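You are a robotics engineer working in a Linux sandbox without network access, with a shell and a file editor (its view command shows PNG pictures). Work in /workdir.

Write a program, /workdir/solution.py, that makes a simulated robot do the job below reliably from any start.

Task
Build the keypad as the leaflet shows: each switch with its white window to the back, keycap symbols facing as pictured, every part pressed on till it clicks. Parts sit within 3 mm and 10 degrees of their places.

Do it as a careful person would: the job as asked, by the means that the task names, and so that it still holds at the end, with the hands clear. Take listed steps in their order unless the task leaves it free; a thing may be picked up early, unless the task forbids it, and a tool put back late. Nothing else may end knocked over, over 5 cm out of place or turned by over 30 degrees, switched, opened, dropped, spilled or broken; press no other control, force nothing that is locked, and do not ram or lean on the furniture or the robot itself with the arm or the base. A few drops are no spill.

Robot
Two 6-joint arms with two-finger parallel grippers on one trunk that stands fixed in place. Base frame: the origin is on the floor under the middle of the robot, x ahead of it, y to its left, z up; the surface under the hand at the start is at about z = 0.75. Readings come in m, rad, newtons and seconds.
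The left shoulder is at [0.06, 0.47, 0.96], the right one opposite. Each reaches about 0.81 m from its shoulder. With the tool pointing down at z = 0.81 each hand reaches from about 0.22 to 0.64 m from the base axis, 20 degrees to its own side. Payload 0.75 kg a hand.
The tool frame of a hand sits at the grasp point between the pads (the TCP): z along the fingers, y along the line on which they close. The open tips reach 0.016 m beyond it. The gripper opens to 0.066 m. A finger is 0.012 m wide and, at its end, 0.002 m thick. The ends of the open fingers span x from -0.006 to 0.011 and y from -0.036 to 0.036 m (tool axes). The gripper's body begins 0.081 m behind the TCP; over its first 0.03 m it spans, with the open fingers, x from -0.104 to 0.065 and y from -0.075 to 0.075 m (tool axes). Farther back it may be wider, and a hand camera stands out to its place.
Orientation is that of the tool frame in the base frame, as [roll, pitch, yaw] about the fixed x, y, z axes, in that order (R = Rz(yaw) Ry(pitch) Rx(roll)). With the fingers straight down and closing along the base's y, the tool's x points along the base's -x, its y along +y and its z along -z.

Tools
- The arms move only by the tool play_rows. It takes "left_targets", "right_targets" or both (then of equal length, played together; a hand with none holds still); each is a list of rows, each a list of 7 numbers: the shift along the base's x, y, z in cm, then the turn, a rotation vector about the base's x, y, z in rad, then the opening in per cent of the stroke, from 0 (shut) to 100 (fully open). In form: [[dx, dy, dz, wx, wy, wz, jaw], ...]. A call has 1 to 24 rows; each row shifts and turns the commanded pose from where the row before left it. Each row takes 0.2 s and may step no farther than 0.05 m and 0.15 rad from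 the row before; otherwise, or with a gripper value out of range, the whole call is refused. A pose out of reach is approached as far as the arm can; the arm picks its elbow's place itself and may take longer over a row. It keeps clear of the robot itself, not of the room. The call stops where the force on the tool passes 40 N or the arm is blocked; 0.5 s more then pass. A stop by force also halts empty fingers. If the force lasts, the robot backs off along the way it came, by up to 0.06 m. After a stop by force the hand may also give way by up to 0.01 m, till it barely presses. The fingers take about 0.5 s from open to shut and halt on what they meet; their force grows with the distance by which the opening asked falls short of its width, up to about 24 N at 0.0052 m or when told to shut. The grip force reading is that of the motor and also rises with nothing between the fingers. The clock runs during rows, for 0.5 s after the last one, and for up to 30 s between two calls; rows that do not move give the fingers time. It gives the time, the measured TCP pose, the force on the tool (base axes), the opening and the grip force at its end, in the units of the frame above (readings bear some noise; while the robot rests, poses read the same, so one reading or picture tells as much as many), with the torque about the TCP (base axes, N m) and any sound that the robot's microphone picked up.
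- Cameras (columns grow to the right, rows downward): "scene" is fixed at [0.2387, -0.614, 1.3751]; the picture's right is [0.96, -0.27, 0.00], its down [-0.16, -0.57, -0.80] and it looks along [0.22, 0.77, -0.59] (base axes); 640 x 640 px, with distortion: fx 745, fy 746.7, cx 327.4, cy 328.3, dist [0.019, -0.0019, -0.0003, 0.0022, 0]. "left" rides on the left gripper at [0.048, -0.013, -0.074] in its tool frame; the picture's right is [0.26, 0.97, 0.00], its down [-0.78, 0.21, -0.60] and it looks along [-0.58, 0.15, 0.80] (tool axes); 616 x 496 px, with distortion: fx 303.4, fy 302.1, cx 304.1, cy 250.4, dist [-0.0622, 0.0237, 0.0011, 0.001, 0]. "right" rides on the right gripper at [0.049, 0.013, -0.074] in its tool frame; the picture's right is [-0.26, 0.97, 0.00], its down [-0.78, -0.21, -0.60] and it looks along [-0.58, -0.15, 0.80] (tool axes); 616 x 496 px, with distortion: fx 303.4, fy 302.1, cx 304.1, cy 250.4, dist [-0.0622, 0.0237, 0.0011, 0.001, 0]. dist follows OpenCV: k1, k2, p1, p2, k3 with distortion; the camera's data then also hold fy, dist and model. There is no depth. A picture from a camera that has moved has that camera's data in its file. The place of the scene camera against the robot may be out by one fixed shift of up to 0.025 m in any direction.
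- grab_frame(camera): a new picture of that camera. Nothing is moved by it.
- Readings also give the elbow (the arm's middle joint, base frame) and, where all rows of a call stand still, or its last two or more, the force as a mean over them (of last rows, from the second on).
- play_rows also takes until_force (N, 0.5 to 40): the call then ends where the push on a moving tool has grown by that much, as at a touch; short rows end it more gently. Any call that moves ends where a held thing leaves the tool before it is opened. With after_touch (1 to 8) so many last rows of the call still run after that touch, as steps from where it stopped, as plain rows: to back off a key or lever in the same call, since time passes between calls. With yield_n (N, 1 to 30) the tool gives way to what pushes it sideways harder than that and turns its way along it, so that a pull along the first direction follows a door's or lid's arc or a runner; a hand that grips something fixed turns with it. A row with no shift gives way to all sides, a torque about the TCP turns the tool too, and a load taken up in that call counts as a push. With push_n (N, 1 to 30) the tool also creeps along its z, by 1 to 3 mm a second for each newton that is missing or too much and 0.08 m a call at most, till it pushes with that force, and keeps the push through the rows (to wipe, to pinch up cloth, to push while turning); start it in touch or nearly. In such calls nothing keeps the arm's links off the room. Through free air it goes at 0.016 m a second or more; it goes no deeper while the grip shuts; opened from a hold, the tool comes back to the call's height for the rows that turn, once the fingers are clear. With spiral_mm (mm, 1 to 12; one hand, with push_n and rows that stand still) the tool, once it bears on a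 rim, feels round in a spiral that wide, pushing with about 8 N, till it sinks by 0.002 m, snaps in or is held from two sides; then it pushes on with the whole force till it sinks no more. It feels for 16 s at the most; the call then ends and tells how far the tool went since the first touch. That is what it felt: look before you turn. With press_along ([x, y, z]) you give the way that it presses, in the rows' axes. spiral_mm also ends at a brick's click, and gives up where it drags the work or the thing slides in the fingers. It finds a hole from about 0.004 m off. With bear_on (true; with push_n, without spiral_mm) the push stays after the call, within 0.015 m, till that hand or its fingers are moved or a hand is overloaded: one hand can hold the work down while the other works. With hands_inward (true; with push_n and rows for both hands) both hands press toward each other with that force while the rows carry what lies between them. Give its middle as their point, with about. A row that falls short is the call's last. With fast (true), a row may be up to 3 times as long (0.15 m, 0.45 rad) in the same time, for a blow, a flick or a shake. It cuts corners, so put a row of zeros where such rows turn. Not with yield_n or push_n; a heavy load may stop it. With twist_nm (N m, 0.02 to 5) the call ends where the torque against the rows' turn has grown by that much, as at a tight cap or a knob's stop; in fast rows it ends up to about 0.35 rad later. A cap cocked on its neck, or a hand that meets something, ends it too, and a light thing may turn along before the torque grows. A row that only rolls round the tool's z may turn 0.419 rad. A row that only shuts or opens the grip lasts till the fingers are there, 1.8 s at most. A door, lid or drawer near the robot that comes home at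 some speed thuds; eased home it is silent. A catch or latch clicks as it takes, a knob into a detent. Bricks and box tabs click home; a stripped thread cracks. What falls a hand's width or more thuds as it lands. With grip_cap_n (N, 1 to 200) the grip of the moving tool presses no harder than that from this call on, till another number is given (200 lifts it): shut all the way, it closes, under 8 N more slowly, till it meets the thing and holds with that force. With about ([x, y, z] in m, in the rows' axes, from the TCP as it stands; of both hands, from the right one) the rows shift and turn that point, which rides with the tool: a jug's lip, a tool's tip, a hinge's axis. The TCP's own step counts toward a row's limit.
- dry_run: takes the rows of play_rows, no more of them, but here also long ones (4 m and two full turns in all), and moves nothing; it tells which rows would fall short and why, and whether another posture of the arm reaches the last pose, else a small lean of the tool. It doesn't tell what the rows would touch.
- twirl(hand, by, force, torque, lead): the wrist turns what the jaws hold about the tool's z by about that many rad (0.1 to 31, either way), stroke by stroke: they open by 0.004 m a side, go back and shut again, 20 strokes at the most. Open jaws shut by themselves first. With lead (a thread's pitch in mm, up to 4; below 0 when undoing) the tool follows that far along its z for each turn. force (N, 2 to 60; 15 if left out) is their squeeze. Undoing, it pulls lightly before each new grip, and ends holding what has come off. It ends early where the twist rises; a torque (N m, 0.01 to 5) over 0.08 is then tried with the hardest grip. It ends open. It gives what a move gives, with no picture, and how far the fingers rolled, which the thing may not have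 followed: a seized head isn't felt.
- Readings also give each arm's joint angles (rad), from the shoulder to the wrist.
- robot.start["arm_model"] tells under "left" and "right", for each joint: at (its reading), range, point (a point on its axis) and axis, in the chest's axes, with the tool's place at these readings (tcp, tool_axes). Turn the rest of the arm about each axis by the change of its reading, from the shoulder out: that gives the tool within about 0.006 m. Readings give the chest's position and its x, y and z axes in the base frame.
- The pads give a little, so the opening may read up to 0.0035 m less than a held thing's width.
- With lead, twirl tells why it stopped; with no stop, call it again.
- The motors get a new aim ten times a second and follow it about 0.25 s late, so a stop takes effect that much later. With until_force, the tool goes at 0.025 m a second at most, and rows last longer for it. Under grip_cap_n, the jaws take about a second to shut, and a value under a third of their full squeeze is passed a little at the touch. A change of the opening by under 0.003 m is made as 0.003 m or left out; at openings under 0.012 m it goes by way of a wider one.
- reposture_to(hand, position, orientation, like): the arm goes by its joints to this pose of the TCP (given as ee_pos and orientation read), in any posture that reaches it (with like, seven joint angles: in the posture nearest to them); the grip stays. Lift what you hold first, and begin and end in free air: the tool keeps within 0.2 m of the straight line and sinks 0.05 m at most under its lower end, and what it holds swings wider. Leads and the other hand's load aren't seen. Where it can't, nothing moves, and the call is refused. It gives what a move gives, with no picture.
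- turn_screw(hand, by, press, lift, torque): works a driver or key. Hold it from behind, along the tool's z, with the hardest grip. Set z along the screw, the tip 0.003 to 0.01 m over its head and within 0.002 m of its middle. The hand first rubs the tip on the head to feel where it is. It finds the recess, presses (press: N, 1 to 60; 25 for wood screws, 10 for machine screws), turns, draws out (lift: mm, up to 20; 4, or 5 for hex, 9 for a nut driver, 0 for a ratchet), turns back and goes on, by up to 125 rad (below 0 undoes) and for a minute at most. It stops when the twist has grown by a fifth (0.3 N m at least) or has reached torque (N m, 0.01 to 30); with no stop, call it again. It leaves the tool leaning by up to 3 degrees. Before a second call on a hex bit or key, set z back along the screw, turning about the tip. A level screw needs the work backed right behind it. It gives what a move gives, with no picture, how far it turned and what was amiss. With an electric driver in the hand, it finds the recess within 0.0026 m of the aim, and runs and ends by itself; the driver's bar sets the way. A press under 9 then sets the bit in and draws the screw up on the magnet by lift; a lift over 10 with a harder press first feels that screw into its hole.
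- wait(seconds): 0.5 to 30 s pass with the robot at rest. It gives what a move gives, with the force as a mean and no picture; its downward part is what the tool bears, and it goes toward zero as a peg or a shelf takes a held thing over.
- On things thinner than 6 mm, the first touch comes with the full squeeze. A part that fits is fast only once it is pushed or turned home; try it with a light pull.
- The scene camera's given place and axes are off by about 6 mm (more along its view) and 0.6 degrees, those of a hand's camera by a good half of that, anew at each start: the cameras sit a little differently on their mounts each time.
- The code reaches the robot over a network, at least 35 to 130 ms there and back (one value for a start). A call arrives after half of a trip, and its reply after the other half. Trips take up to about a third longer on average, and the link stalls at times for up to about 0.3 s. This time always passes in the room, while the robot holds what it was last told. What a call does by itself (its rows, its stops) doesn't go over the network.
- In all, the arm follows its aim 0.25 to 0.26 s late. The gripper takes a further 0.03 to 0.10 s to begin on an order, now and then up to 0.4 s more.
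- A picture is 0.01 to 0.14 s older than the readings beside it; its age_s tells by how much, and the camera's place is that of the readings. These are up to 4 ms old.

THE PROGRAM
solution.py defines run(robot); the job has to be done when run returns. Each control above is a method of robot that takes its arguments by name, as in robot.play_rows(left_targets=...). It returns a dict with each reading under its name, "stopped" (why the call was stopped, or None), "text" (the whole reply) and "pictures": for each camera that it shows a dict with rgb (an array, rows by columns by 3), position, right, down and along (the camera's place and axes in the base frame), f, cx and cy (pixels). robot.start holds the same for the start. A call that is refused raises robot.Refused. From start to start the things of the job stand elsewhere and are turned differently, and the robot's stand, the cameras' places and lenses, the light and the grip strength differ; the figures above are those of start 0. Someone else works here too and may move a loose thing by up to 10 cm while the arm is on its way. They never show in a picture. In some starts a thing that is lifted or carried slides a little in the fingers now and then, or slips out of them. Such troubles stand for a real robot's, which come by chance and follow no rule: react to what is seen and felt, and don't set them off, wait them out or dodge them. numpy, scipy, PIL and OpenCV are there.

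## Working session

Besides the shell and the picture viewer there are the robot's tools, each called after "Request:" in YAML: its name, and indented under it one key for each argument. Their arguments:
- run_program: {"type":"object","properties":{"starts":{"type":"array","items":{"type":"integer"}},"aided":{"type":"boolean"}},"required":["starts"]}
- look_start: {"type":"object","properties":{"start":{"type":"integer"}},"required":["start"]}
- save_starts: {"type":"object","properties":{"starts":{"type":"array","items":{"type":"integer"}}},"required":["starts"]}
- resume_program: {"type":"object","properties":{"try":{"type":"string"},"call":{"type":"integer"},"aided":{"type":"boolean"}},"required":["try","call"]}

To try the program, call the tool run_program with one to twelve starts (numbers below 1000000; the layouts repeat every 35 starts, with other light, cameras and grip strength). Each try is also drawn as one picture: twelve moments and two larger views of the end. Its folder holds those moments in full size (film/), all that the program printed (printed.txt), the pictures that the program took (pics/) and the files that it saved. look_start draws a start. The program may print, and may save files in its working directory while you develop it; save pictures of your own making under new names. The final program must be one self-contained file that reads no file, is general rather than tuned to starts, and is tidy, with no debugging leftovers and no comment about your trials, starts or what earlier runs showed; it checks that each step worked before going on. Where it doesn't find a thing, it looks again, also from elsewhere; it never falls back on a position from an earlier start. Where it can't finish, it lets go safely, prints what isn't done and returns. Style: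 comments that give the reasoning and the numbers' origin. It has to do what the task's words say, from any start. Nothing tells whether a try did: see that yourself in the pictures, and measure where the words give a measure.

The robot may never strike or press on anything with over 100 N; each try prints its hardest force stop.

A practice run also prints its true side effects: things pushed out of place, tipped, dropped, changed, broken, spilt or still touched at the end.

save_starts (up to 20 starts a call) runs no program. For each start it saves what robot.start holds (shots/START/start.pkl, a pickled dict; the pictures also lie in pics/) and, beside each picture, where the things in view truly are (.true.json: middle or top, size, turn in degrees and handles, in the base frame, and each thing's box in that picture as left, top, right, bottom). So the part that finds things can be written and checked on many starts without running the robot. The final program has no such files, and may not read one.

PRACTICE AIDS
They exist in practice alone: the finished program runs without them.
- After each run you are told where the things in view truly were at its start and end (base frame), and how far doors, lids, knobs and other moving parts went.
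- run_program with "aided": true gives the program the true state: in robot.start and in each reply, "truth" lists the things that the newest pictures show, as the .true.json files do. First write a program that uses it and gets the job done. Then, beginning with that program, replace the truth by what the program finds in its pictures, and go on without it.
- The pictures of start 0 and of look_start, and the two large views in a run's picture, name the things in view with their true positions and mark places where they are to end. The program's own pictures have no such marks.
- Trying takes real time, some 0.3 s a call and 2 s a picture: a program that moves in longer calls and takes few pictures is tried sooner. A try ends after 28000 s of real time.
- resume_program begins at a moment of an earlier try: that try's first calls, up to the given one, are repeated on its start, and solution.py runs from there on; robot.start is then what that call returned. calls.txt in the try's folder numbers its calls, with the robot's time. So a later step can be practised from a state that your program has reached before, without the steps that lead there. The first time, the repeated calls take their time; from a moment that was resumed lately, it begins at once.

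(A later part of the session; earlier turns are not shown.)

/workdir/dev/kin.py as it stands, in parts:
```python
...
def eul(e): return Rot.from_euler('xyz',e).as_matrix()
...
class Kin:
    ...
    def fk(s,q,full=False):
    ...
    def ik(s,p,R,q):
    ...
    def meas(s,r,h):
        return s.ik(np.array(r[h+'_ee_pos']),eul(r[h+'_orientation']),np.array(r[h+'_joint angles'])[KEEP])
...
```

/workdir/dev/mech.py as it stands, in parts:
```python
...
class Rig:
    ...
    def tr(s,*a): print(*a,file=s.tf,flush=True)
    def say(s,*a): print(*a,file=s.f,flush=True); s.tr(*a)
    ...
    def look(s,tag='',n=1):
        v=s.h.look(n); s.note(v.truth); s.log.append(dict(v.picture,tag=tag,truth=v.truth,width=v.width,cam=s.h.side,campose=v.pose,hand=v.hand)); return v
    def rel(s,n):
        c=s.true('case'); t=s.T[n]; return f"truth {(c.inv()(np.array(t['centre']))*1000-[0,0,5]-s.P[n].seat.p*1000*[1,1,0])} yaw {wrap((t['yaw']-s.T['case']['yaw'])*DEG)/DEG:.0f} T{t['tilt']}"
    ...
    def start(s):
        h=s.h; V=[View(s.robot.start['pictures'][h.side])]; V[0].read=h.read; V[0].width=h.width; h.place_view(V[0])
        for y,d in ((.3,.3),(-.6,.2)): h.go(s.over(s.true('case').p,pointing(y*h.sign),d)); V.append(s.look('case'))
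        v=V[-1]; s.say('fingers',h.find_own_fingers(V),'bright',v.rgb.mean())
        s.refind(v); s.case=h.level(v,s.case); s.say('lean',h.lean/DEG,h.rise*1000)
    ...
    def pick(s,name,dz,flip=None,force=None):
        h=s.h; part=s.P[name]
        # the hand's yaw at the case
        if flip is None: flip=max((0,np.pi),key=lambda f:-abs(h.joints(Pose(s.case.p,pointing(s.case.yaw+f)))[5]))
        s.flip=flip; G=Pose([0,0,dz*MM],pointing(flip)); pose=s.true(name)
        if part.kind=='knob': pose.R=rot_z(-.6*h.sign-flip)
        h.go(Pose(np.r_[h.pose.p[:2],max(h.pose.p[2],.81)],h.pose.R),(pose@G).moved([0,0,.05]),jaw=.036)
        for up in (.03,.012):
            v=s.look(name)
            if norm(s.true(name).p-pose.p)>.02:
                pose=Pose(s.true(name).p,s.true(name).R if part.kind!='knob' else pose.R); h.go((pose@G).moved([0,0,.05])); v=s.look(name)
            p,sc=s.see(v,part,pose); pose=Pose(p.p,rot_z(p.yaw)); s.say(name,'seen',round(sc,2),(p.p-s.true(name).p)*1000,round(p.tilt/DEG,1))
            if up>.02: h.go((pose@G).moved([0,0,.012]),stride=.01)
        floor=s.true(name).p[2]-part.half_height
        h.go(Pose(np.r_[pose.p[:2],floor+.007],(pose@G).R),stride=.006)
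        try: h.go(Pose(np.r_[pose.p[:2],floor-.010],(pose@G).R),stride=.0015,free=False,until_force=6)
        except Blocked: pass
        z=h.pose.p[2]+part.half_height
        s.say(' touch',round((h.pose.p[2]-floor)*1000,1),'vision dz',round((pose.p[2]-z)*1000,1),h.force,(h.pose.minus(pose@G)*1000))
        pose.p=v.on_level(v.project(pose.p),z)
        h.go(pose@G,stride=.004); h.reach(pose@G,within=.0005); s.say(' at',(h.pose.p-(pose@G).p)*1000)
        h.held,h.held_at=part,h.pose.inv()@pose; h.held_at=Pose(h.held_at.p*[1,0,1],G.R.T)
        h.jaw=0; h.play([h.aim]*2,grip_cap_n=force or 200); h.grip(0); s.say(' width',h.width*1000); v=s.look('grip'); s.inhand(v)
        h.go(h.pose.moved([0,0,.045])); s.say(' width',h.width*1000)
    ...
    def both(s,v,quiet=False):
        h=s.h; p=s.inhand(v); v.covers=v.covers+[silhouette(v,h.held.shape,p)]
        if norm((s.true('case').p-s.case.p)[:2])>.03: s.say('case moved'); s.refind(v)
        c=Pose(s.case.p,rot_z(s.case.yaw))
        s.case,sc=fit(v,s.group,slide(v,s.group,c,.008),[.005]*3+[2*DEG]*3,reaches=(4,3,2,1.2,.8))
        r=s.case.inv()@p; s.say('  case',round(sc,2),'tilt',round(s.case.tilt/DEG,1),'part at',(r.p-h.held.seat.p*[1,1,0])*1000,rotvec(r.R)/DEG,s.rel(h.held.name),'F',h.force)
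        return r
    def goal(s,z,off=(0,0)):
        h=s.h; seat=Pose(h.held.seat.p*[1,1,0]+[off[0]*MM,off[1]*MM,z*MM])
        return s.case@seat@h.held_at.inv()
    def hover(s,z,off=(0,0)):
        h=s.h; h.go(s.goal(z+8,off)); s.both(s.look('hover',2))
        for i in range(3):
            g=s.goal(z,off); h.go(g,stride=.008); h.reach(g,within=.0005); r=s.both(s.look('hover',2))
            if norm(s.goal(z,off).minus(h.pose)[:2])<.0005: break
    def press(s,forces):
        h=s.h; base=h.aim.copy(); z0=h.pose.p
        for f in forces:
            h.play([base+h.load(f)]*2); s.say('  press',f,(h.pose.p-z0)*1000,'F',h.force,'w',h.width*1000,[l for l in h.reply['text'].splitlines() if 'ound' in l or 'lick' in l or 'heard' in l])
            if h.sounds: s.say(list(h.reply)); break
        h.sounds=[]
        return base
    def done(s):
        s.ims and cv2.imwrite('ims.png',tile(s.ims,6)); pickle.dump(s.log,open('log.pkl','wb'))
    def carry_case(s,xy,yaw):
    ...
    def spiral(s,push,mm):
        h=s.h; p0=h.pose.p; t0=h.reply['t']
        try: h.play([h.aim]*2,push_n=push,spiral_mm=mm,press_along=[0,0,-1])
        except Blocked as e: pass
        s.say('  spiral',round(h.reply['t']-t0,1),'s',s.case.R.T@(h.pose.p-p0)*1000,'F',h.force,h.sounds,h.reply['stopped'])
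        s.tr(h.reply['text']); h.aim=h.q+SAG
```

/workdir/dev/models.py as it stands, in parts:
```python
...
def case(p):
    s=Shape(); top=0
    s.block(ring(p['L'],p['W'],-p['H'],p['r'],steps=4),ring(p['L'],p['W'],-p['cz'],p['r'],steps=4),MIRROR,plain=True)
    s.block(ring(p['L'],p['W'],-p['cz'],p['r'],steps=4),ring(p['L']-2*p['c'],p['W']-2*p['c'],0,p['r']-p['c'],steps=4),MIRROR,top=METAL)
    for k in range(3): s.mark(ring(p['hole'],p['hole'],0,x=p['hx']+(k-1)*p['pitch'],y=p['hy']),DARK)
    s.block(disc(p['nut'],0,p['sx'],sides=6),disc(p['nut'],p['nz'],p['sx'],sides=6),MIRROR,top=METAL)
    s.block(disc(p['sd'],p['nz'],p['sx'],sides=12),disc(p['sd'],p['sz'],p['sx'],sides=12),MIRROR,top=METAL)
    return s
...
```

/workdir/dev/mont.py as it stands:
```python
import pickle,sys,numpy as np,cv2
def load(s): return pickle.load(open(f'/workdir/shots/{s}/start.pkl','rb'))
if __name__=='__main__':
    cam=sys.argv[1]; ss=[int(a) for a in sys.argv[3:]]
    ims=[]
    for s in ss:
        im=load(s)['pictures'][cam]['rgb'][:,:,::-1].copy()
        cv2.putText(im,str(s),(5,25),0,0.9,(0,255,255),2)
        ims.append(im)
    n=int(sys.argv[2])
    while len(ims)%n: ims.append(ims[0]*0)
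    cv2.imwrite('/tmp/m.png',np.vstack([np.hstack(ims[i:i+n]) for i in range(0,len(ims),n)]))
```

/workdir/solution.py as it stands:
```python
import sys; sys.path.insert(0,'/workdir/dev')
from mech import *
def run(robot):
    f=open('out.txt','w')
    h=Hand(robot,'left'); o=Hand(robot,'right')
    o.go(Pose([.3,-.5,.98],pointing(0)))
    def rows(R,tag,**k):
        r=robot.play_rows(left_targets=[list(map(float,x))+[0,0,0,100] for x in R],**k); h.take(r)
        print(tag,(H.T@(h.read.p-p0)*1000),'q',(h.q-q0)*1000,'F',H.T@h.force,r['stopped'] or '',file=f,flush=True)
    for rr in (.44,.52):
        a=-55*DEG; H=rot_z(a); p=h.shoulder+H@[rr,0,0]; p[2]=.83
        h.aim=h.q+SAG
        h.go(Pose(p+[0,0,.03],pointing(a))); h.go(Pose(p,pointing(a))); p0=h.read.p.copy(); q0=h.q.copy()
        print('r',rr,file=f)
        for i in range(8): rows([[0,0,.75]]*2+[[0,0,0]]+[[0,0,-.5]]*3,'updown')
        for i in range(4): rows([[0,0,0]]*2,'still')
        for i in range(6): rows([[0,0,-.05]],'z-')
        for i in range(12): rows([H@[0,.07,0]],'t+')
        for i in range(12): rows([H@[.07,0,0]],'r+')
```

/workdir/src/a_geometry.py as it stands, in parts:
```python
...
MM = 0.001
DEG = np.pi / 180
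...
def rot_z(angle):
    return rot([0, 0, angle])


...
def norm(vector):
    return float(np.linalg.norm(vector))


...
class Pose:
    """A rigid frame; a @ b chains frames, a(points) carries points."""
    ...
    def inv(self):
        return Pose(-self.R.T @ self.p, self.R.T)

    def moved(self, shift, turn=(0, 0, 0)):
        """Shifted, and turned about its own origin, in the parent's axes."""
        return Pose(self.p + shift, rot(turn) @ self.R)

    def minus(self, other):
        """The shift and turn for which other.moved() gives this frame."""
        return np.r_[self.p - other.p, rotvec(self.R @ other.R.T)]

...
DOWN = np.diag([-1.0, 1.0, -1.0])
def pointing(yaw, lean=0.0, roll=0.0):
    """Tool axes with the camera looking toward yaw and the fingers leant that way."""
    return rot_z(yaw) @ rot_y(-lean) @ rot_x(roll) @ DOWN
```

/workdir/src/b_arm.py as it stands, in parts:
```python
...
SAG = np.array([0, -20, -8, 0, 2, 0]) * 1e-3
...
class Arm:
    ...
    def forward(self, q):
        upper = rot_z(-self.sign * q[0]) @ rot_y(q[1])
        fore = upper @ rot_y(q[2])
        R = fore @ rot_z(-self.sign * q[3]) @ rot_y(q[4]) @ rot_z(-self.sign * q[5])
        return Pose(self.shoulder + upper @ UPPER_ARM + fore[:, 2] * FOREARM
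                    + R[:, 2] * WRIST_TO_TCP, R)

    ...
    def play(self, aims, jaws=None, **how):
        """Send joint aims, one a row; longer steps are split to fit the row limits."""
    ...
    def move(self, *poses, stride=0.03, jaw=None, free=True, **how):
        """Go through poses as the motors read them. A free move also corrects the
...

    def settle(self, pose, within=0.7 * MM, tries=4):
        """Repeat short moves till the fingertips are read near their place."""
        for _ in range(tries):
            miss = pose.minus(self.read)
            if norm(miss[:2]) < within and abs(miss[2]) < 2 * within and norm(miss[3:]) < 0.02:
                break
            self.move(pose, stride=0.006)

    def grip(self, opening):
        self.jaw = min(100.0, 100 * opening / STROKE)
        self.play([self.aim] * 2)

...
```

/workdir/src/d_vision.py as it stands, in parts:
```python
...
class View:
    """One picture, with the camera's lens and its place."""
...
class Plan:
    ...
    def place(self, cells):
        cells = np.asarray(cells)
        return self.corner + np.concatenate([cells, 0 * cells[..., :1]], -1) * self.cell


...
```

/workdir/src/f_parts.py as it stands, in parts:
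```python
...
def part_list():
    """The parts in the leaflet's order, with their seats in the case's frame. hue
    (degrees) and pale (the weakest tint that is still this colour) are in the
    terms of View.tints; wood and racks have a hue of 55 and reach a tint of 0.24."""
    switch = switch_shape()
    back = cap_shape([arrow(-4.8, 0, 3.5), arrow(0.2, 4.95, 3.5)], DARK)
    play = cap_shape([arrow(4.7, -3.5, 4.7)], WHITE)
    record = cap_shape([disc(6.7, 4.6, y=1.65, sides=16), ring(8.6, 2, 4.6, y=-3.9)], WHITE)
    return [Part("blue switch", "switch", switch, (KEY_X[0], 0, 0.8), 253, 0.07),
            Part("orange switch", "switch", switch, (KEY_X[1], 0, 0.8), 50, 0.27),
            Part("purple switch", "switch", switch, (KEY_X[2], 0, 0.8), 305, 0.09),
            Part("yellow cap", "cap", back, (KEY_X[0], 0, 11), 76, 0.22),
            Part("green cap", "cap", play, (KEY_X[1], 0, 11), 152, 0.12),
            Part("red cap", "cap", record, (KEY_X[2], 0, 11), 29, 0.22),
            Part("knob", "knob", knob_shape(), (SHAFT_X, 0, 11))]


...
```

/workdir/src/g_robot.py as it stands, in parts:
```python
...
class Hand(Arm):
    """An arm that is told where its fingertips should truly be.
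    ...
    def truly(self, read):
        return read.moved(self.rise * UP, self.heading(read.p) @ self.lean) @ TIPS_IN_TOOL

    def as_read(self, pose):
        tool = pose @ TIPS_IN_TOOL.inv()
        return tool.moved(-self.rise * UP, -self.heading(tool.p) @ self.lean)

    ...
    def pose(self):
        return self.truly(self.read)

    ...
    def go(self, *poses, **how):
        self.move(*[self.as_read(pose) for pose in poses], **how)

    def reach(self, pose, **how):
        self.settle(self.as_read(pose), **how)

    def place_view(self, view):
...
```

```bash
cd /workdir && cat > /tmp/an5.py <<'E'
import sys;sys.path.insert(0,'/workdir/dev');sys.path.insert(0,'/workdir/src')
import pickle,numpy as np
from kin import *
from mont import load
from a_geometry import rot_z
np.set_printoptions(precision=2,suppress=True,linewidth=150)
for row,(st,h) in enumerate([(10,'left'),(16,'left'),(25,'right')]):
    _,_,log=pickle.load(open(f'runs/005_start{st}/log.pkl','rb'))
    k=Kin(h); s=load(st); sg=1 if h=='left' else -1
    qc=np.array([l[0][h] for l in log]); q=np.array([k.meas(l[1],h) for l in log])
    R0=eul(s[h+'_orientation'])
    qc=np.array([k.ik(k.fk(a)[0]+[0,0,.0086],k.fk(a)[1]@R0.T@DOWN,a) for a in qc])
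    W=np.array([np.r_[rot_z(sg*a[0])@l[1][h+'_force'],rot_z(sg*a[0])@l[1][h+'_torque']] for a,l in zip(q,log)])
    e=(qc-q)*1000
    print(st,h,len(e),'q',q.mean(0),q.std(0),'W sd',W.std(0))
    A=np.c_[W,np.ones(len(W))]
    for j in range(6):
        c=np.linalg.lstsq(A[1:],e[1:,j],rcond=None)[0]; r=e[1:,j]-A[1:]@c
        print('  j',j+1,c,'sd',e[1:,j].std().round(2),'res',r.std().round(2),'ac',np.corrcoef(r[1:],r[:-1])[0,1].round(2),np.corrcoef(r[5:],r[:-5])[0,1].round(2))
E
python /tmp/an5.py; sed -n 1,30p runs/005_start10/solution.py
```

```text
10 left 117 q [0.61 0.33 1.67 0.01 1.11 0.68] [0.14 0.18 0.28 0.03 0.13 0.55] W sd [6.34 0.7  2.26 0.05 0.1  0.08]
  j 1 [-0.03  4.21 -0.04  0.02 -2.32 13.3  -2.48] sd 4.32 res 3.22 ac 0.26 0.05
  j 2 [ -0.81   0.09   2.88  -4.4   -9.6    1.68 -17.49] sd 9.99 res 3.82 ac 0.49 0.11
  j 3 [ 0.77 -0.61  1.53  2.33 -6.18 -1.31 -6.77] sd 6.65 res 4.19 ac 0.36 0.0
  j 4 [ 0.05 -0.18 -0.   37.87  2.15 -3.57 -0.31] sd 3.47 res 2.7 ac 0.13 -0.01
  j 5 [  0.18   0.45   0.35  -2.79 -19.02   3.85   2.79] sd 4.24 res 3.68 ac 0.31 -0.14
  j 6 [  0.01   0.66   0.03 -19.13  -1.51 -45.19   1.59] sd 5.59 res 4.17 ac 0.18 0.2
16 left 117 q [ 0.65  0.31  1.73 -0.01  1.1   0.73] [0.16 0.13 0.22 0.04 0.1  0.79] W sd [6.84 0.73 2.47 0.05 0.1  0.11]
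  j 1 [ 0.03  3.54 -0.3   6.92 -6.84  6.98  1.28] sd 4.71 res 3.8 ac 0.42 0.1
  j 2 [ -0.75  -0.12   2.82  -1.49  -4.19   2.64 -24.86] sd 10.06 res 4.49 ac 0.72 0.49
  j 3 [  0.89  -1.1    1.39 -12.04  -4.54  -5.23  -0.39] sd 8.43 res 4.86 ac 0.55 0.37
  j 4 [ 0.05  0.09  0.09 44.9   4.32 -2.85  1.72] sd 4.25 res 3.44 ac 0.46 0.35
  j 5 [  0.12   0.96   0.47  12.86 -18.27   1.27   2.88] sd 4.72 res 4.08 ac 0.4 0.2
  j 6 [ -0.02   0.    -0.13 -18.87  -6.96 -42.8    5.4 ] sd 6.65 res 4.63 ac 0.28 0.13
25 right 117 q [ 0.69  0.25  1.85 -0.01  1.08  0.69] [0.07 0.14 0.21 0.04 0.09 0.58] W sd [5.7  0.82 2.63 0.06 0.11 0.1 ]
  j 1 [  0.06  -4.36  -0.29 -13.33  -3.59 -11.12   2.88] sd 5.35 res 3.65 ac 0.27 0.0
  j 2 [ -0.67  -0.26   2.64  -2.56 -10.73  -4.78 -15.92] sd 9.42 res 4.6 ac 0.61 0.07
  j 3 [ 0.89  1.65  1.58 -5.07 -0.66 10.5  -8.01] sd 8.42 res 5.36 ac 0.53 0.06
  j 4 [  0.03  -0.32  -0.02 -31.35   0.11  -1.4   -1.85] sd 3.31 res 2.71 ac 0.07 0.01
  j 5 [  0.17  -1.16   0.23   5.84 -21.93  -1.54   3.91] sd 5.22 res 4.61 ac 0.42 -0.11
  j 6 [ 0.14  0.18 -0.1  17.33  1.88 47.6   5.58] sd 6.14 res 3.79 ac 0.22 0.0
import sys; sys.path.insert(0,'/workdir/dev')
import numpy as np, pickle, time
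from kin import *
def run(robot):
    s=robot.start; rng=np.random.default_rng(int(abs(s['left_ee_pos'][0])*1e4))
    H=['left','right']; K={h:Kin(h) for h in H}
    P={h:np.array(s[h+'_ee_pos']) for h in H}; R={h:eul(s[h+'_orientation']) for h in H}
    Q={h:K[h].meas(s,h) for h in H}
    log=[]
    def go(T,hold=0):
        n=1
        for h in H:
            n=max(n,np.linalg.norm(T[h][0]-P[h])/.03,np.linalg.norm(logr(T[h][1]@R[h].T))/.12)
        n=int(np.ceil(n)); a={}
        for h in H:
            a[h+'_targets']=[list((T[h][0]-P[h])*100/n)+list(logr(T[h][1]@R[h].T)/n)+[100]]*n+[[0]*6+[100]]*hold
            P[h],R[h]=T[h]; Q[h]=K[h].ik(P[h],R[h],Q[h])
        r=robot.play_rows(**a); r.pop('truth',None)
        log.append(({h:Q[h].copy() for h in H},r,n,hold))
    t=time.time()
    for i in range(9):
        T={}
        for h in H:
            sg=K[h].sg
            while 1:
                p=np.array([rng.uniform(.28,.5),sg*rng.uniform(.14,.3),rng.uniform(.86,.92)])
                if np.linalg.norm(p[:2]-K[h].sh[:2])<.57 and (sg>0 or p[0]<.42): break
            T[h]=(p,rz(rng.uniform(-1,1))@DOWN)
        go(T)
        go(T,2)
```

```bash
cd /workdir && python - <<'E'
s=open('src/g_robot.py').read()
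s=s.replace('''    def reach(self, pose, **how):
        self.settle(self.as_read(pose), **how)
''','''    def nudge(self, pose, **how):
        """A move of a few millimetres. The waist and elbow stick and then jump, so
        they are left at rest; the wrist aims the tips, at 0.3 degrees of lean a mm."""
        joints, rows = [1, 3, 4, 5], [0, 1, 2, 5]
        here = self.truly(self.forward(self.q))
        J = np.array([self.truly(self.forward(self.q + 1e-4 * np.eye(6)[j])).minus(here)
                      for j in joints]).T / 1e-4
        q = self.q.copy()
        q[joints] += np.linalg.solve(J[rows], pose.minus(here)[rows])
        self.move(self.forward(q), **how)

    def reach(self, pose, within=0.6 * MM, height=1.0 * MM):
        """Repeat short moves till the fingertips are near their place."""
        for _ in range(6):
            miss = pose.minus(self.pose)
            if norm(miss[:2]) > 5 * MM or norm(miss[3:5]) > 2.5 * DEG:
                self.go(pose, stride=0.006)
            elif norm(miss[:2]) > within or abs(miss[2]) > height:
                self.nudge(pose, stride=0.004)
            else:
                break
''')
open('src/g_robot.py','w').write(s)
s=open('src/b_arm.py').read()
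a=s.index('    def settle('); b=s.index('    def grip(')
s=s[:a]+s[b:]
open('src/b_arm.py','w').write(s)
s=open('dev/mech.py').read()
s=s.replace("h=s.h; V=[View(","o=Hand(s.robot,'right' if s.h.sign>0 else 'left'); o.go(Pose([.3,.5*o.sign,1.0],pointing(0))); h=s.h; V=[View(")
s=s.replace("h.go(pose@G,stride=.004); h.reach(pose@G,within=.0005)","h.go((pose@G).moved([0,0,.002]),stride=.004); h.reach(pose@G,height=.0005)")
s=s.replace("g=s.goal(z,off); h.go(g,stride=.008); h.reach(g,within=.0005)","g=s.goal(z,off); h.reach(g)")
s=s.replace("h.go(s.goal(z+8,off)); s.both(s.look('hover',2))","h.go(s.goal(z+20,off)); h.go(s.goal(z+6,off),stride=.008); s.both(s.look('hover',2))")
s=s.replace("        s.tr(h.reply['text']); h.aim=h.q+SAG","        s.say('  ',[l for l in h.reply['text'].splitlines() if 'went since' in l or 'spiral' in l or 'gave' in l]); h.aim=h.q+SAG")
open('dev/mech.py','w').write(s)
E
cat > solution.py <<'E'
import sys,os; sys.path.insert(0,'/workdir/dev')
from mech import *
def run(robot):
    r=Rig(robot); h=r.h; far='233' in os.getcwd()
    try:
        r.start(); r.carry_case((.30,.0) if far else (.38,.145),180*DEG if far else 135*DEG)
        for name,dz,hov,offs in [('blue switch',-2,9,[(2,0),(0,2),(-2,-2),(0,-3),(-3,1),(0,0)]),('yellow cap',-3,18,[(2,0),(0,2),(-2,-2),(0,-3),(-3,1),(0,0)])]:
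            r.pick(name,dz); r.hover(hov+4)
            for off in offs:
                r.say('TRIAL',off); h.sounds=[]
                h.reach(r.goal(hov,off)); r.both(r.look('hover',1))
                r.spiral(9,5)
                x=r.both(r.look('down',1))
                if off==(0,0) or h.sounds: break
                h.nudge(h.pose.moved([0,0,.012]),stride=.004)
            h.grip(.021); h.nudge(h.pose.moved([0,0,.025]),stride=.008); v=r.look('released'); r.say('RELEASED',r.rel(name))
            part=r.P[name]
            if not h.sounds:
                top=r.case@Pose(part.seat.p*[1,1,0]+[0,0,.002+part.seat.p[2]+part.half_height],pointing(r.flip))
                h.grip(0); h.reach(top.moved([0,0,.003])); h.nudge(top.moved([0,0,-.003]),stride=.003,free=False)
                r.say(' tips at',(r.case.inv()@h.pose).p*1000-part.seat.p*[1000,0,0],h.sounds)
                try: r.press([4,8,12,16,20])
                except Blocked as e: r.say(e)
                h.play([h.q+SAG]); h.go(h.pose.moved([0,0,.03]),jaw=.04); v=r.look('after'); r.say('AFTER',r.rel(name))
            r.group.append((part.shape,part.seat))
    except Blocked as e: r.say(e)
    finally: r.done()
E
sed -i 's/(KEY_X\[\([012]\)\], 0, 11)/(KEY_X[\1], 0, 12)/; s/(SHAFT_X, 0, 11)/(SHAFT_X, 0, 10)/' src/f_parts.py
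```

```text
(no output)
```

Request:
run_program:
  starts: [163,233]
  aided: true

```text
start 163: the program ran to its end; ended at 161 s after 111 calls; force stops 0; side effects: none; picture: runs/021_start163/film.png
truly, at the start (base frame, m): keypad case middle [0.439, 0.067, 0.767], turned 149.0 degrees; blue key switch middle [0.293, 0.303, 0.759], turned -11.0 degrees; orange key switch middle [0.492, 0.164, 0.759], turned -137.0 degrees; purple key switch middle [0.445, 0.338, 0.759], turned -66.0 degrees; yellow keycap middle [0.403, 0.229, 0.764], turned -99.0 degrees; green keycap middle [0.263, 0.266, 0.755], turned 164.0 degrees; red keycap middle [0.317, 0.073, 0.755], turned -141.0 degrees; volume knob middle [0.284, 0.163, 0.758], turned -63.0 degrees; keycap rack middle [0.399, -0.07, 0.755], turned -90.0 degrees; switch rack middle [0.399, 0.25, 0.755], turned -90.0 degrees; fuse middle [0.407, -0.253, 0.77], turned -90.0 degrees; preamp valve middle [0.477, -0.253, 0.789], turned -90.0 degrees; fuse cap middle [0.407, -0.305, 0.78], turned -90.0 degrees; power valve middle [0.549, -0.253, 0.8], turned -90.0 degrees; leaflet middle [0.633, 0.05, 0.883], turned -89.0 degrees; valve rack middle [0.477, -0.305, 0.76], turned -90.0 degrees
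truly, at the end (base frame, m): keypad case middle [0.385, 0.143, 0.767], turned 135.0 degrees; blue key switch middle [0.411, 0.116, 0.773], turned 136.0 degrees; orange key switch middle [0.492, 0.164, 0.759], turned -137.0 degrees; purple key switch middle [0.445, 0.338, 0.759], turned -66.0 degrees; yellow keycap middle [0.411, 0.116, 0.784], turned 134.0 degrees; green keycap middle [0.263, 0.266, 0.755], turned 164.0 degrees; red keycap middle [0.317, 0.073, 0.755], turned -141.0 degrees; volume knob middle [0.284, 0.163, 0.758], turned -63.0 degrees; switch rack middle [0.399, 0.253, 0.755], turned -92.0 degrees; keycap rack middle [0.399, -0.07, 0.755], turned -90.0 degrees; leaflet middle [0.633, 0.05, 0.883], turned -89.0 degrees; amplifier chassis middle [0.467, -0.59, 0.815], turned -90.0 degrees; pilot lamp lens middle [0.407, -0.357, 0.778], turned -90.0 degrees; fuse cap middle [0.407, -0.305, 0.78], turned -90.0 degrees; fuse middle [0.407, -0.253, 0.77], turned -90.0 degrees; valve rack middle [0.477, -0.305, 0.76], turned -90.0 degrees

start 233: the program ran to its end; ended at 399 s after 230 calls; force stops 0; side effects: none; picture: runs/021_start233/film.png
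truly, at the start (base frame, m): keypad case middle [0.439, 0.067, 0.767], turned 149.0 degrees; blue key switch middle [0.293, 0.303, 0.759], turned -11.0 degrees; orange key switch middle [0.492, 0.164, 0.759], turned -137.0 degrees; purple key switch middle [0.445, 0.338, 0.759], turned -66.0 degrees; yellow keycap middle [0.403, 0.229, 0.764], turned -99.0 degrees; green keycap middle [0.263, 0.266, 0.755], turned 164.0 degrees; red keycap middle [0.317, 0.073, 0.755], turned -141.0 degrees; volume knob middle [0.284, 0.163, 0.758], turned -63.0 degrees; keycap rack middle [0.399, -0.07, 0.755], turned -90.0 degrees; switch rack middle [0.399, 0.25, 0.755], turned -90.0 degrees; fuse middle [0.407, -0.253, 0.77], turned -90.0 degrees; preamp valve middle [0.477, -0.253, 0.789], turned -90.0 degrees; fuse cap middle [0.407, -0.305, 0.78], turned -90.0 degrees; power valve middle [0.549, -0.253, 0.8], turned -90.0 degrees; leaflet middle [0.633, 0.05, 0.883], turned -89.0 degrees; red patch lead middle [0.335, 0.547, 0.754]
truly, at the end (base frame, m): keypad case middle [0.346, -0.062, 0.776], turned 117.0 degrees; blue key switch middle [0.411, -0.031, 0.757], turned -18.0 degrees; orange key switch middle [0.492, 0.164, 0.759], turned -137.0 degrees; purple key switch middle [0.445, 0.338, 0.759], turned -66.0 degrees; yellow keycap middle [0.422, 0.227, 0.764], turned -98.0 degrees; keycap rack middle [0.388, -0.104, 0.755], turned -114.0 degrees; fuse middle [0.407, -0.253, 0.77], turned -90.0 degrees; preamp valve middle [0.477, -0.253, 0.789], turned -90.0 degrees; fuse cap middle [0.407, -0.305, 0.78], turned -90.0 degrees; pilot lamp lens middle [0.407, -0.357, 0.778], turned -90.0 degrees; switch rack middle [0.399, 0.249, 0.755], turned -90.0 degrees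; amplifier chassis middle [0.467, -0.59, 0.815], turned -90.0 degrees; leaflet middle [0.633, 0.05, 0.883], turned -89.0 degrees; preamp valve middle [0.477, -0.305, 0.789], turned -90.0 degrees; power valve middle [0.549, -0.253, 0.8], turned -90.0 degrees; preamp valve middle [0.477, -0.357, 0.789], turned -90.0 degrees
```

```bash
cd /workdir && for d in runs/021*; do echo $d; grep -v "in hand" $d/out.txt | sed -e 's/case [0-9.]* tilt [0-9.]* part at//' -e 's/the left tool went since the first touch//' | cut -c1-150 | grep -v "^\['stopped"; done
```

```text
runs/021_start163
fingers 0.9778983452176749 bright 97.10353
case 0.66
lean [ 0.9 -1.1  0. ] -0.1273219608717291
case 0.6721280713325207 [440.5  70.5 771.3]
case width 54.0
carry [377.7 143.2 790.8] [ 8.7 -9.4 -7.4] 54.0
case 0.68
tilt 9.284532504460982 [376.7 142.8 774.3]
lean [-8.4 -1.3  0. ] -3.3953959504678943 [0.4 0.1 0.8] 135.0
blue switch seen 1.43 [-3.3 -2.6  0.9] 0.3
blue switch seen 1.4 [-0.3  2.  -1.9] 0.3
 touch -0.4 vision dz -1.5 [-0.7  0.   3.3] [-1.7  0.7 -5.5  7.5  2.1 -5.6]
 at [-0.2  1.7  0.2]
 width 12.5
 width 12.5
   [ 0.5  6.8 20.6] [1.1 4.2 0.3] truth [-1.5  9.9 16. ] yaw 0 T9 F [-7.6  9.9  1.2]
   [ 1.2  1.6 10.7] [-1.8 -1.8 -0.2] truth [-0.8  3.5  6. ] yaw 1 T10 F [-5.7  6.1  2.3]
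   [-0.  -0.5 11.8] [1.3 1.7 0.9] truth [-1.5  1.4  9. ] yaw 1 T8 F [ 1.7 -0.8 -1.1]
   [ 1.1 -0.2 12.7] [ 1.4  0.8 -0. ] truth [ 0.6  2.1 10. ] yaw 0 T8 F [ 4.3 -3.  -2. ]
TRIAL (2, 0)
   [2.3 0.5 8.2] [ 0.7  0.2 -0.2] truth [1.3 2.8 5. ] yaw 0 T8 F [ 4.8 -4.8 -2.7]
  spiral 18.2 s [-12.4  -5.9  -3.5] F [ 5.4 -4.5 10. ] [] None
   [': [0.0075, -0.0015, -0.0022]']
   [-6.9  3.8  8.4] [ 1.   1.8 -1. ] truth [-3.6  3.6  6. ] yaw -2 T0 F [ 5.4 -4.5 10. ]
TRIAL (0, 2)
   [3.7 2.2 8. ] [-0.6 -0.7 -0.7] truth [2.8 2.6 6. ] yaw -1 T2 F [ 0.4 -1.4  2.6]
  spiral 17.6 s [ 0.8  1.5 -0.8] F [-1.5  0.2 10.9] [] None
   [': [-0.0045, 0.0021, -0.0002]']
   [4.2 3.6 7.4] [ 3.5  2.  -0.4] truth [3.5 3.3 6. ] yaw -1 T1 F [-1.5  0.2 10.9]
TRIAL (-2, -2)
   [-2.2  0.   8. ] [-0.2  1.3  0.3] truth [-3.  0.  6.] yaw -1 T2 F [ 5.5 -6.4 -0.9]
  spiral 13.4 s [ 3.9 -0.3 -5.4] F [-0.1  0.   0.1] ['heard: snap'] stopped in row 2 (left hand): it sank and bears again, or is held from two sides; 
   [': [-0.0042, 0.0034, -0.005]']
   [0.8 0.2 2.7] [3.  1.9 1.7] truth [ 0.6 -0.1  1. ] yaw 1 T2 F [-0.1  0.   0.1]
RELEASED truth [ 0.6 -0.1  1. ] yaw 1 T0
yellow cap seen 1.42 [-4.3 -3.1 -2.3] 1.4
yellow cap seen 1.26 [ 0.   2.9 -4.7] 1.3
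 touch -1.3 vision dz -3.4 [ 2.8 -3.1  1.6] [-1.4  0.1  1.8  6.1  2.3 -2.5]
 at [-0.5  0.1 -0.2]
 width 16.7
 width 16.7
   [ 1.5 -3.6 27.5] [-3.6 -2.4 -0.1] truth [ 0.5 -2.9 25. ] yaw -1 T4 F [0.8 0.7 3.3]
   [ 0.8  0.3 22. ] [-0.4 -1.   0.5] truth [-0.1  0.7 20. ] yaw -1 T2 F [-2.4  1.7  0.2]
TRIAL (2, 0)
   [ 1.8 -0.5 16.9] [ 0.1 -1.6  0.9] truth [ 1.3  0.  15. ] yaw 0 T2 F [-4.4  4.2  2.8]
  spiral 8.6 s [-0.2 -0.4 -3.6] F [-0.1 -0.1  2.7] ['heard: snap'] stopped in row 2 (left hand): it sank and bears again, or is held from two sides; t
   [': [-0.0001, 0.0001, -0.0012]']
   [ 1.7 -0.4 13.7] [ 0.4 -0.7  0.1] truth [ 0.6  0.7 12. ] yaw -1 T2 F [-0.1 -0.1  2.7]
RELEASED truth [ 0.6  0.7 12. ] yaw -1 T0
runs/021_start233
fingers 0.9754082672088197 bright 69.14247
case 0.65
lean [ 0.1 -0.8  0. ] 0.35052854201245154
case 0.6239205840965711 [441.2  70.4 771.6]
case width 53.699999999999996
carry [299.5   3.1 785.8] [  8.2 -16.9  -8.4] 53.699999999999996
case 0.62
tilt 5.941914679076975 [298.9  -0.1 774.3]
lean [-5.5  1.2  0. ] -0.48481410030964955 [ 0.3 -0.   0.8] -178.0
blue switch seen 0.84 [-5.1 -3.8 -0.4] 0.1
blue switch seen 0.43 [ 0.1 -2.9 -4.2] 0.4
 touch 1.8 vision dz -6.1 [ 1.5 -0.9  2.3] [ 1.3 -0.8 -0.9 -0.9 -5.6 -1.2]
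 at [ 0.2 -0.3 -0.4]
 width 16.299999999999997
 width 16.299999999999997
   [ 5.6  3.5 13.1] [-0.6  0.  -1. ] truth [ 9.1  3.  12. ] yaw -118 T80 F [-2.4  4.8  3.4]
   [-2.   0.6 13.5] [-0.3  2.8  0.3] truth [ 3.   0.2 13. ] yaw -119 T81 F [ 1.9 -2.4  2. ]
   [-0.1 -0.3 12.7] [-0.4  0.   0.2] truth [ 5.  -0.8 12. ] yaw -110 T81 F [  6.7 -11.4  -3.6]
TRIAL (2, 0)
   [ 2.1  0.3 10. ] [ 0.2 -2.5  0.2] truth [ 7.   0.1 10. ] yaw -107 T81 F [ 2.  -3.4  3.8]
  spiral 17.3 s [-2.9  2.7 -1.5] F [ 1.  -1.8  9.4] [] None
   [': [0.0027, -0.0021, -0.0013]']
   [ 3.1  2.2 10.5] [0.5 1.7 1.4] truth [ 7.1  1.5 10. ] yaw -81 T81 F [ 1.  -1.8  9.4]
TRIAL (0, 2)
   [ 3.6 -4.  10.4] [-5.4  1.8  3.2] truth [ 7.3 -5.6  7. ] yaw -62 T80 F [-2.6  2.1 11.3]
  spiral 16.9 s [-4.4  2.6 -0.4] F [  9.7 -11.2   7.1] [] None
   [': [0.0038, -0.0028, -0.0001]']
   [-2.8 -8.6 10.2] [-5.8  0.1  7.9] truth [12.  -9.2  7. ] yaw -52 T81 F [  9.7 -11.2   7.1]
TRIAL (-2, -2)
   [-7.6 -4.8  9.4] [ 7.3 -0.8  0.7] truth [17.1 -9.5  7. ] yaw -38 T86 F [-1.6  0.4  7.6]
  spiral 16.9 s [-3.1  2.1  0.2] F [ 5.1 -3.9 11. ] [] None
   [': [0.0024, -0.0026, 0.0003]']
   [-8.  -4.5  8.9] [ 8.3 -0.7  2.7] truth [17.2 -9.7  7. ] yaw -32 T86 F [ 5.1 -3.9 11. ]
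TRIAL (0, -3)
   [ 1.  -4.9  8.3] [ 0.4  1.8 -0.6] truth [27.2 -9.7  9. ] yaw -72 T78 F [ 1.5 -2.7  9.2]
  spiral 16.9 s [-0.7 -0.  -0.5] F [ 6.2 -9.5 11.8] [] None
   [': [0.0003, -0.0001, -0.0004]']
   [ 3.4 -8.7  8. ] [1.6 2.6 1.9] truth [ 32.5 -10.9   8. ] yaw -76 T79 F [ 6.2 -9.5 11.8]
TRIAL (-3, 1)
case moved
case 0.46
   [42.  12.8 10.3] [   1.6    2.2 -153.4] truth [ 38.7 -10.8   7. ] yaw -60 T77 F [-7.3  9.6  5.6]
  spiral 17.6 s [-3.7  1.7 -1. ] F [  9.7 -15.5  10.5] [] None
   [': [-0.0029, 0.0035, -0.0007]']
   [35.2 14.1  6.8] [   2.6    7.  -150.2] truth [ 44.5 -11.5   6. ] yaw -67 T79 F [  9.7 -15.5  10.5]
TRIAL (0, 0)
   [-4.9  8.4 15.8] [-4.7 -1.4 -3. ] truth [59.7 -7.1 12. ] yaw 125 T71 F [-1.1  3.8 -0.4]
  spiral 18.3 s [ 8.9 -2.2 -6.8] F [ 1.2 -2.4  9.4] [] None
   [': [0.0028, -0.0025, -0.0011]']
   [6.  6.8 6.7] [-3.4 -8.   2.8] truth [62.1 -7.5  4. ] yaw 128 T70 F [ 1.2 -2.4  9.4]
RELEASED truth [64.  -9.8  5. ] yaw -32 T101
 tips at [-0.6  0.5  9.6] []
  press 4 [ 0.2 -0.  -0.2] F [-4.7 10.1 11.1] w 0.0 []
  press 8 [ 0.3 -0.1 -0.3] F [-2.7  6.7 17.2] w 0.0 []
  press 12 [ 0.6 -0.1 -0.4] F [-6.4 13.8 24.2] w 0.0 []
  press 16 [ 0.7 -0.2 -0.4] F [-7.1 16.4 28.6] w 0.0 []
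  press 20 [ 0.8 -0.3 -0.4] F [-5.  12.1 36.1] w 0.0 []
AFTER truth [-20.8 -65.6 -21. ] yaw -159 T101
yellow cap seen 1.51 [-4.3 -0.5  1.5] 1.7
yellow cap seen 1.14 [-0.9  0.8  0.2] 0.4
 touch 1.5 vision dz -1.4 [-0.2  0.3 -0.6] [-0.5 -2.1 -0.2 -3.8 -1.2 -1.3]
 at [-0.5 -0.1 -0. ]
 width 0.0
 width 0.0
   [ 8.8 -0.9 33.9] [-2.5  4.6 -0.4] truth [ 135.2 -272.6  -15. ] yaw 121 T0 F [ 0.3 -0.8  2.8]
   [-0.5 -0.6 21.9] [-1.8  0.7 -0.2] truth [ 135.2 -272.6  -15. ] yaw 121 T0 F [  7.1 -13.8  -3.9]
   [ 0.   1.6 20.9] [-3.8 -1.2 -1.7] truth [ 135.2 -272.6  -15. ] yaw 121 T0 F [-5.6 10.4  0.9]
   [ 0.5 -0.1 23.4] [ 1.5  0.4 -0.2] truth [ 135.2 -272.6  -15. ] yaw 121 T0 F [ 1.1 -2.   1.7]
TRIAL (2, 0)
   [ 1.5 -0.7 18.6] [ 2.5 -0.2  0.1] truth [ 135.2 -272.6  -15. ] yaw 121 T0 F [ 0.8 -1.3  2. ]
  spiral 11.5 s [  6.3  -5.1 -12.9] F [ 0.5 -0.3  0. ] [] stopped in row 2 (left hand): it sank and bears again, or is held from two sides; the comman
   [': [0.0016, -0.0077, -0.0125]']
   [ 6.5 -7.2  5.7] [ 2.3 -3.7  1.7] truth [ 140.8 -270.2  -15. ] yaw 122 T0 F [ 0.5 -0.3  0. ]
TRIAL (0, 2)
   [ 2.3 -1.2 19.3] [2.3 0.5 5.7] truth [ 166.3 -258.7  -15. ] yaw 128 T0 F [0.  0.6 0.7]
  spiral 17.7 s [ 0.2  2.  -0.7] F [  7.2 -10.2  10.5] [] None
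   [': [0.0007, 0.0016, -0.0004]']
   [ 2.2 -0.3 19.1] [3.8 0.1 6.5] truth [ 167.  -256.6  -16. ] yaw 128 T0 F [  7.2 -10.2  10.5]
TRIAL (-2, -2)
   [-3.  -3.4 17.8] [ 0.7 -0.7  2. ] truth [ 186.  -246.8  -15. ] yaw 132 T0 F [ 3.4 -8.2 -2.2]
  spiral 19.1 s [  1.6  -3.6 -12.5] F [ 3.2 -2.8 11.3] [] None
   [': [-0.0023, 0.0022, -0.0004]']
   [ -2.7 -10.    6. ] [ 2.4 -2.8  4.3] truth [ 182.3 -248.6  -15. ] yaw 131 T0 F [ 3.2 -2.8 11.3]
TRIAL (0, -3)
   [-0.9 -4.1 16.6] [-1.4  0.7  2.8] truth [ 199.7 -235.8  -16. ] yaw 135 T0 F [-0.1 -2.  -1.6]
  spiral 18.9 s [  1.6  -3.6 -11.7] F [ 5.9 -9.9  9.1] [] None
   [': [-0.0036, 0.0041, -0.0005]']
   [ -0.8 -10.    5.3] [-0.7 -6.3  3.6] truth [ 201.1 -235.6  -16. ] yaw 135 T0 F [ 5.9 -9.9  9.1]
TRIAL (-3, 1)
   [-3.6  1.2 15.6] [-1.2  1.9  2.9] truth [ 215.4 -227.9  -16. ] yaw 137 T0 F [ 5.5 -9.7 -1.7]
  spiral 10.2 s [ -2.   -1.1 -11.9] F [-0.3  1.2  1.1] [] stopped in row 2 (left hand): it sank and bears again, or is held from two sides; the comman
   [': [-0.0026, 0.0033, -0.0083]']
   [-11.9   2.4  -2.3] [-1.7 -0.8  3.9] truth [ 224.6 -225.9  -17. ] yaw 138 T0 F [-0.3  1.2  1.1]
TRIAL (0, 0)
   [-2.7 -1.9 21.9] [-2.1 -0.3 -0.9] truth [ 226.  -225.7  -16. ] yaw 138 T0 F [  5.2 -10.7  -4.5]
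  spiral 19.9 s [  7.5  -3.4 -20.2] F [0.5 0.9 8.1] [] None
   [': [0.0015, -0.0011, -0.0008]']
   [ -0.1 -10.8   4.1] [-2.4 -4.3  0.2] truth [ 248.5 -211.5  -17. ] yaw 142 T0 F [0.5 0.9 8.1]
RELEASED truth [ 255.3 -202.7  -17. ] yaw 144 T0
 tips at [ 0.4  0.2 17.4] []
  press 4 [-2.8  1.  -2.4] F [-8.5 13.8  9.6] w 0.0 []
  press 8 [-2.6  0.5 -2.7] F [-3.2  3.8 17.2] w 0.0 []
  press 12 [-2.2  0.1 -2.9] F [-5.4  7.  23.2] w 0.0 []
  press 16 [-1.9 -0.2 -2.9] F [-6.7 12.8 28.3] w 0.0 []
  press 20 [-1.5 -0.  -2.9] F [-8.3 14.2 34.6] w 0.0 []
AFTER truth [ 261.  -198.9  -17. ] yaw 145 T0
```

```bash
cd /workdir && for d in runs/012* runs/013* runs/014* runs/015* runs/016* runs/017*; do echo "== $d"; grep -E "width|touch| at |seen|in hand" $d/out.txt $d/printed.txt 2>/dev/null | cut -d: -f2- | cut -c1-110 | head -7; grep -n "pick(\|dz" $d/solution.py | head -2 | cut -c1-160; done; grep -m2 "it sank" runs/021_start163/out.txt
```

```text
== runs/012_start23
blue switch seen 1.58 [2. 5. 2.] 0.4
blue switch seen 1.48 [2.  4.6 2.1] 0.2
 at [ 0.3 -0.4 -0.8]
 width 12.6
 in hand 0.21 [ 0.4 -0.   0.4] [ 0.3 -1.8  0.1]
 in hand 0.42 [ 0.3 -0.9  0.3] [-0.5 -1.9  0.6]
  case 0.68 tilt 0.4 part at [ 5.9  0.9 26.4] [-0.5  0.  -0.6] truth [ 2.2 -0.5 19. ] yaw 0 T3 F [-13.1  15.  
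7:        for name,dz,hov,seat in [('blue switch',1.2,12,1),('orange switch',1.2,12,1),('yellow cap',-2,18,11),('knob',0,24,11)]:
8:            r.pick(name,dz); r.hover(hov)
== runs/013_start58
blue switch seen 1.61 [0.7 2.8 1.9] 0.2
blue switch seen 1.47 [1.1 2.2 1.3] 0.4
b_arm.Blocked: stopped in row 5 (left hand): the force on the tool passed its limit at 42 N (the readings are 
7:        for name,dz,hov,seat in [('blue switch',1.2,12,1),('orange switch',1.2,12,1),('yellow cap',-2,18,11),('knob',0,24,11)]:
8:            r.pick(name,dz); r.hover(hov)
== runs/013_start93
blue switch seen 1.65 [-0.3  4.1  0.6] 0.2
blue switch seen 1.5 [-0.5  4.6  1.2] 0.2
 touch -0.4 vision dz 1.6 [-5.2  5.  35.3] [  1.3   0.4 -11.8   1.4  -2.1  -4.3]
 at [-0.3  0.3  2. ]
    h.grip(0); s.say(' width',h.width*1000); v=s.look('grip'); s.inhand(v)
b_arm.Blocked: stopped in row 1 (left hand): the force on the tool passed its limit at 40 N (the readings are 
7:        for name,dz,hov,seat in [('blue switch',1.2,12,1),('orange switch',1.2,12,1),('yellow cap',-2,18,11),('knob',0,24,11)]:
8:            r.pick(name,dz); r.hover(hov)
== runs/014_start93
blue switch seen 1.67 [-0.1  4.1  0.9] 0.3
blue switch seen 1.51 [-0.6  4.   1.3] 0.4
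 touch -0.2 vision dz 1.5 [-1.4  0.7  2. ] [ -1.5   1.1 -11.7   7.9  10.9  -2.8]
 at [0.3 0.3 0.3]
 width 12.5
 in hand 0.49 [ 0.9 -0.1  0.9] [ 1.3 -0.4 -0.4]
 width 12.5
7:        r.pick('blue switch',1.2)
== runs/015_start93
blue switch seen 1.59 [-0.3  3.9  0.3] 0.4
blue switch seen 1.46 [-0.5  4.1  1.4] 0.5
 touch -0.2 vision dz 1.5 [-2.5  1.7  1.4] [ -0.1   0.1 -11.3  -1.    3.5   1.1]
 at [-0.2 -0.1  0.2]
 width 13.299999999999999
 in hand 0.47 [ 1.3  0.1 -0.3] [ 2.6 -0.6  0.1]
 width 13.299999999999999
7:        for name,dz,hov,seat in [('blue switch',.8,12,1),('orange switch',.8,12,1),('yellow cap',-2,18,11),('knob',0,24,11)]:
8:            r.pick(name,dz); r.hover(hov)
== runs/016_start93
left_grip_width: 0.0133
right_grip_width: 0.0659
left_grip_width: 0.0
== runs/017_start10
purple switch seen 1.65 [-1.9 -3.6  0.4] 0.5
purple switch seen 1.59 [-1.6 -3.1  4.2] 0.7
 touch 3.1 vision dz 1.1 [-1.   0.2  0.5] [  0.5  -1.  -12.1   0.1  -0.9  -0.1]
 at [-0.7  1.6 -1.1]
 width 11.9
 in hand 0.28 [-0.3 -1.1  0.7] [ 0.8  1.7 -0.2]
 width 11.9
6:        r.note(h.reply['truth']); t=r.T[name]; return f"[w{h.width*1000:.1f} dz{(t['centre'][2]-h.pose.p[2])*1000:.1f} T{t['tilt']}]"
8:    for dz,force in [(2,None),(2,10),(-2,None),(-2,10),(1.2,10),(1.2,None),(-3.5,None),(2.5,None),(-1.5,None),(1.5,15)]:
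== runs/017_start128
purple switch seen 1.69 [2.9 1.1 2.9] 0.2
purple switch seen 1.72 [3.  0.5 1.1] 0.1
 touch 7.7 vision dz -6.6 [-2.7 -0.7  2.1] [-1.2  0.1 -4.4 -0.3  5.5 -7. ]
 at [1.6 0.6 0.4]
 width 13.799999999999999
 in hand 0.32 [ 0.4 -2.1  2.4] [-1.8 -1.   4.5]
 width 13.799999999999999
6:        r.note(h.reply['truth']); t=r.T[name]; return f"[w{h.width*1000:.1f} dz{(t['centre'][2]-h.pose.p[2])*1000:.1f} T{t['tilt']}]"
8:    for dz,force in [(2,None),(2,10),(-2,None),(-2,10),(1.2,10),(1.2,None),(-3.5,None),(2.5,None),(-1.5,None),(1.5,15)]:
== runs/017_start163
purple switch seen 1.7 [ 4.   1.3 -2. ] 0.2
purple switch seen 1.74 [3.  1.5 1.7] 0.2
 touch 9.2 vision dz -7.4 [-3.9  1.5  2.2] [-0.5 -0.4 -3.6 -0.8  2.5 -4.6]
 at [ 0.2  0.1 -0.3]
RESULT 2 None stopped in row 1 (left hand): the force on the tool passed its limit at 40 N (the readings are f
blue switch seen 1.68 [3.3 5.9 2.7] 0.7
blue switch seen 1.65 [3.3 5.7 2.4] 0.8
6:        r.note(h.reply['truth']); t=r.T[name]; return f"[w{h.width*1000:.1f} dz{(t['centre'][2]-h.pose.p[2])*1000:.1f} T{t['tilt']}]"
8:    for dz,force in [(2,None),(2,10),(-2,None),(-2,10),(1.2,10),(1.2,None),(-3.5,None),(2.5,None),(-1.5,None),(1.5,15)]:
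  spiral 13.4 s [ 3.9 -0.3 -5.4] F [-0.1  0.   0.1] ['heard: snap'] stopped in row 2 (left hand): it sank and bears again, or is held from two sides; the commanded pose is now the measured one
  spiral 8.6 s [-0.2 -0.4 -3.6] F [-0.1 -0.1  2.7] ['heard: snap'] stopped in row 2 (left hand): it sank and bears again, or is held from two sides; the commanded pose is now the measured one
```

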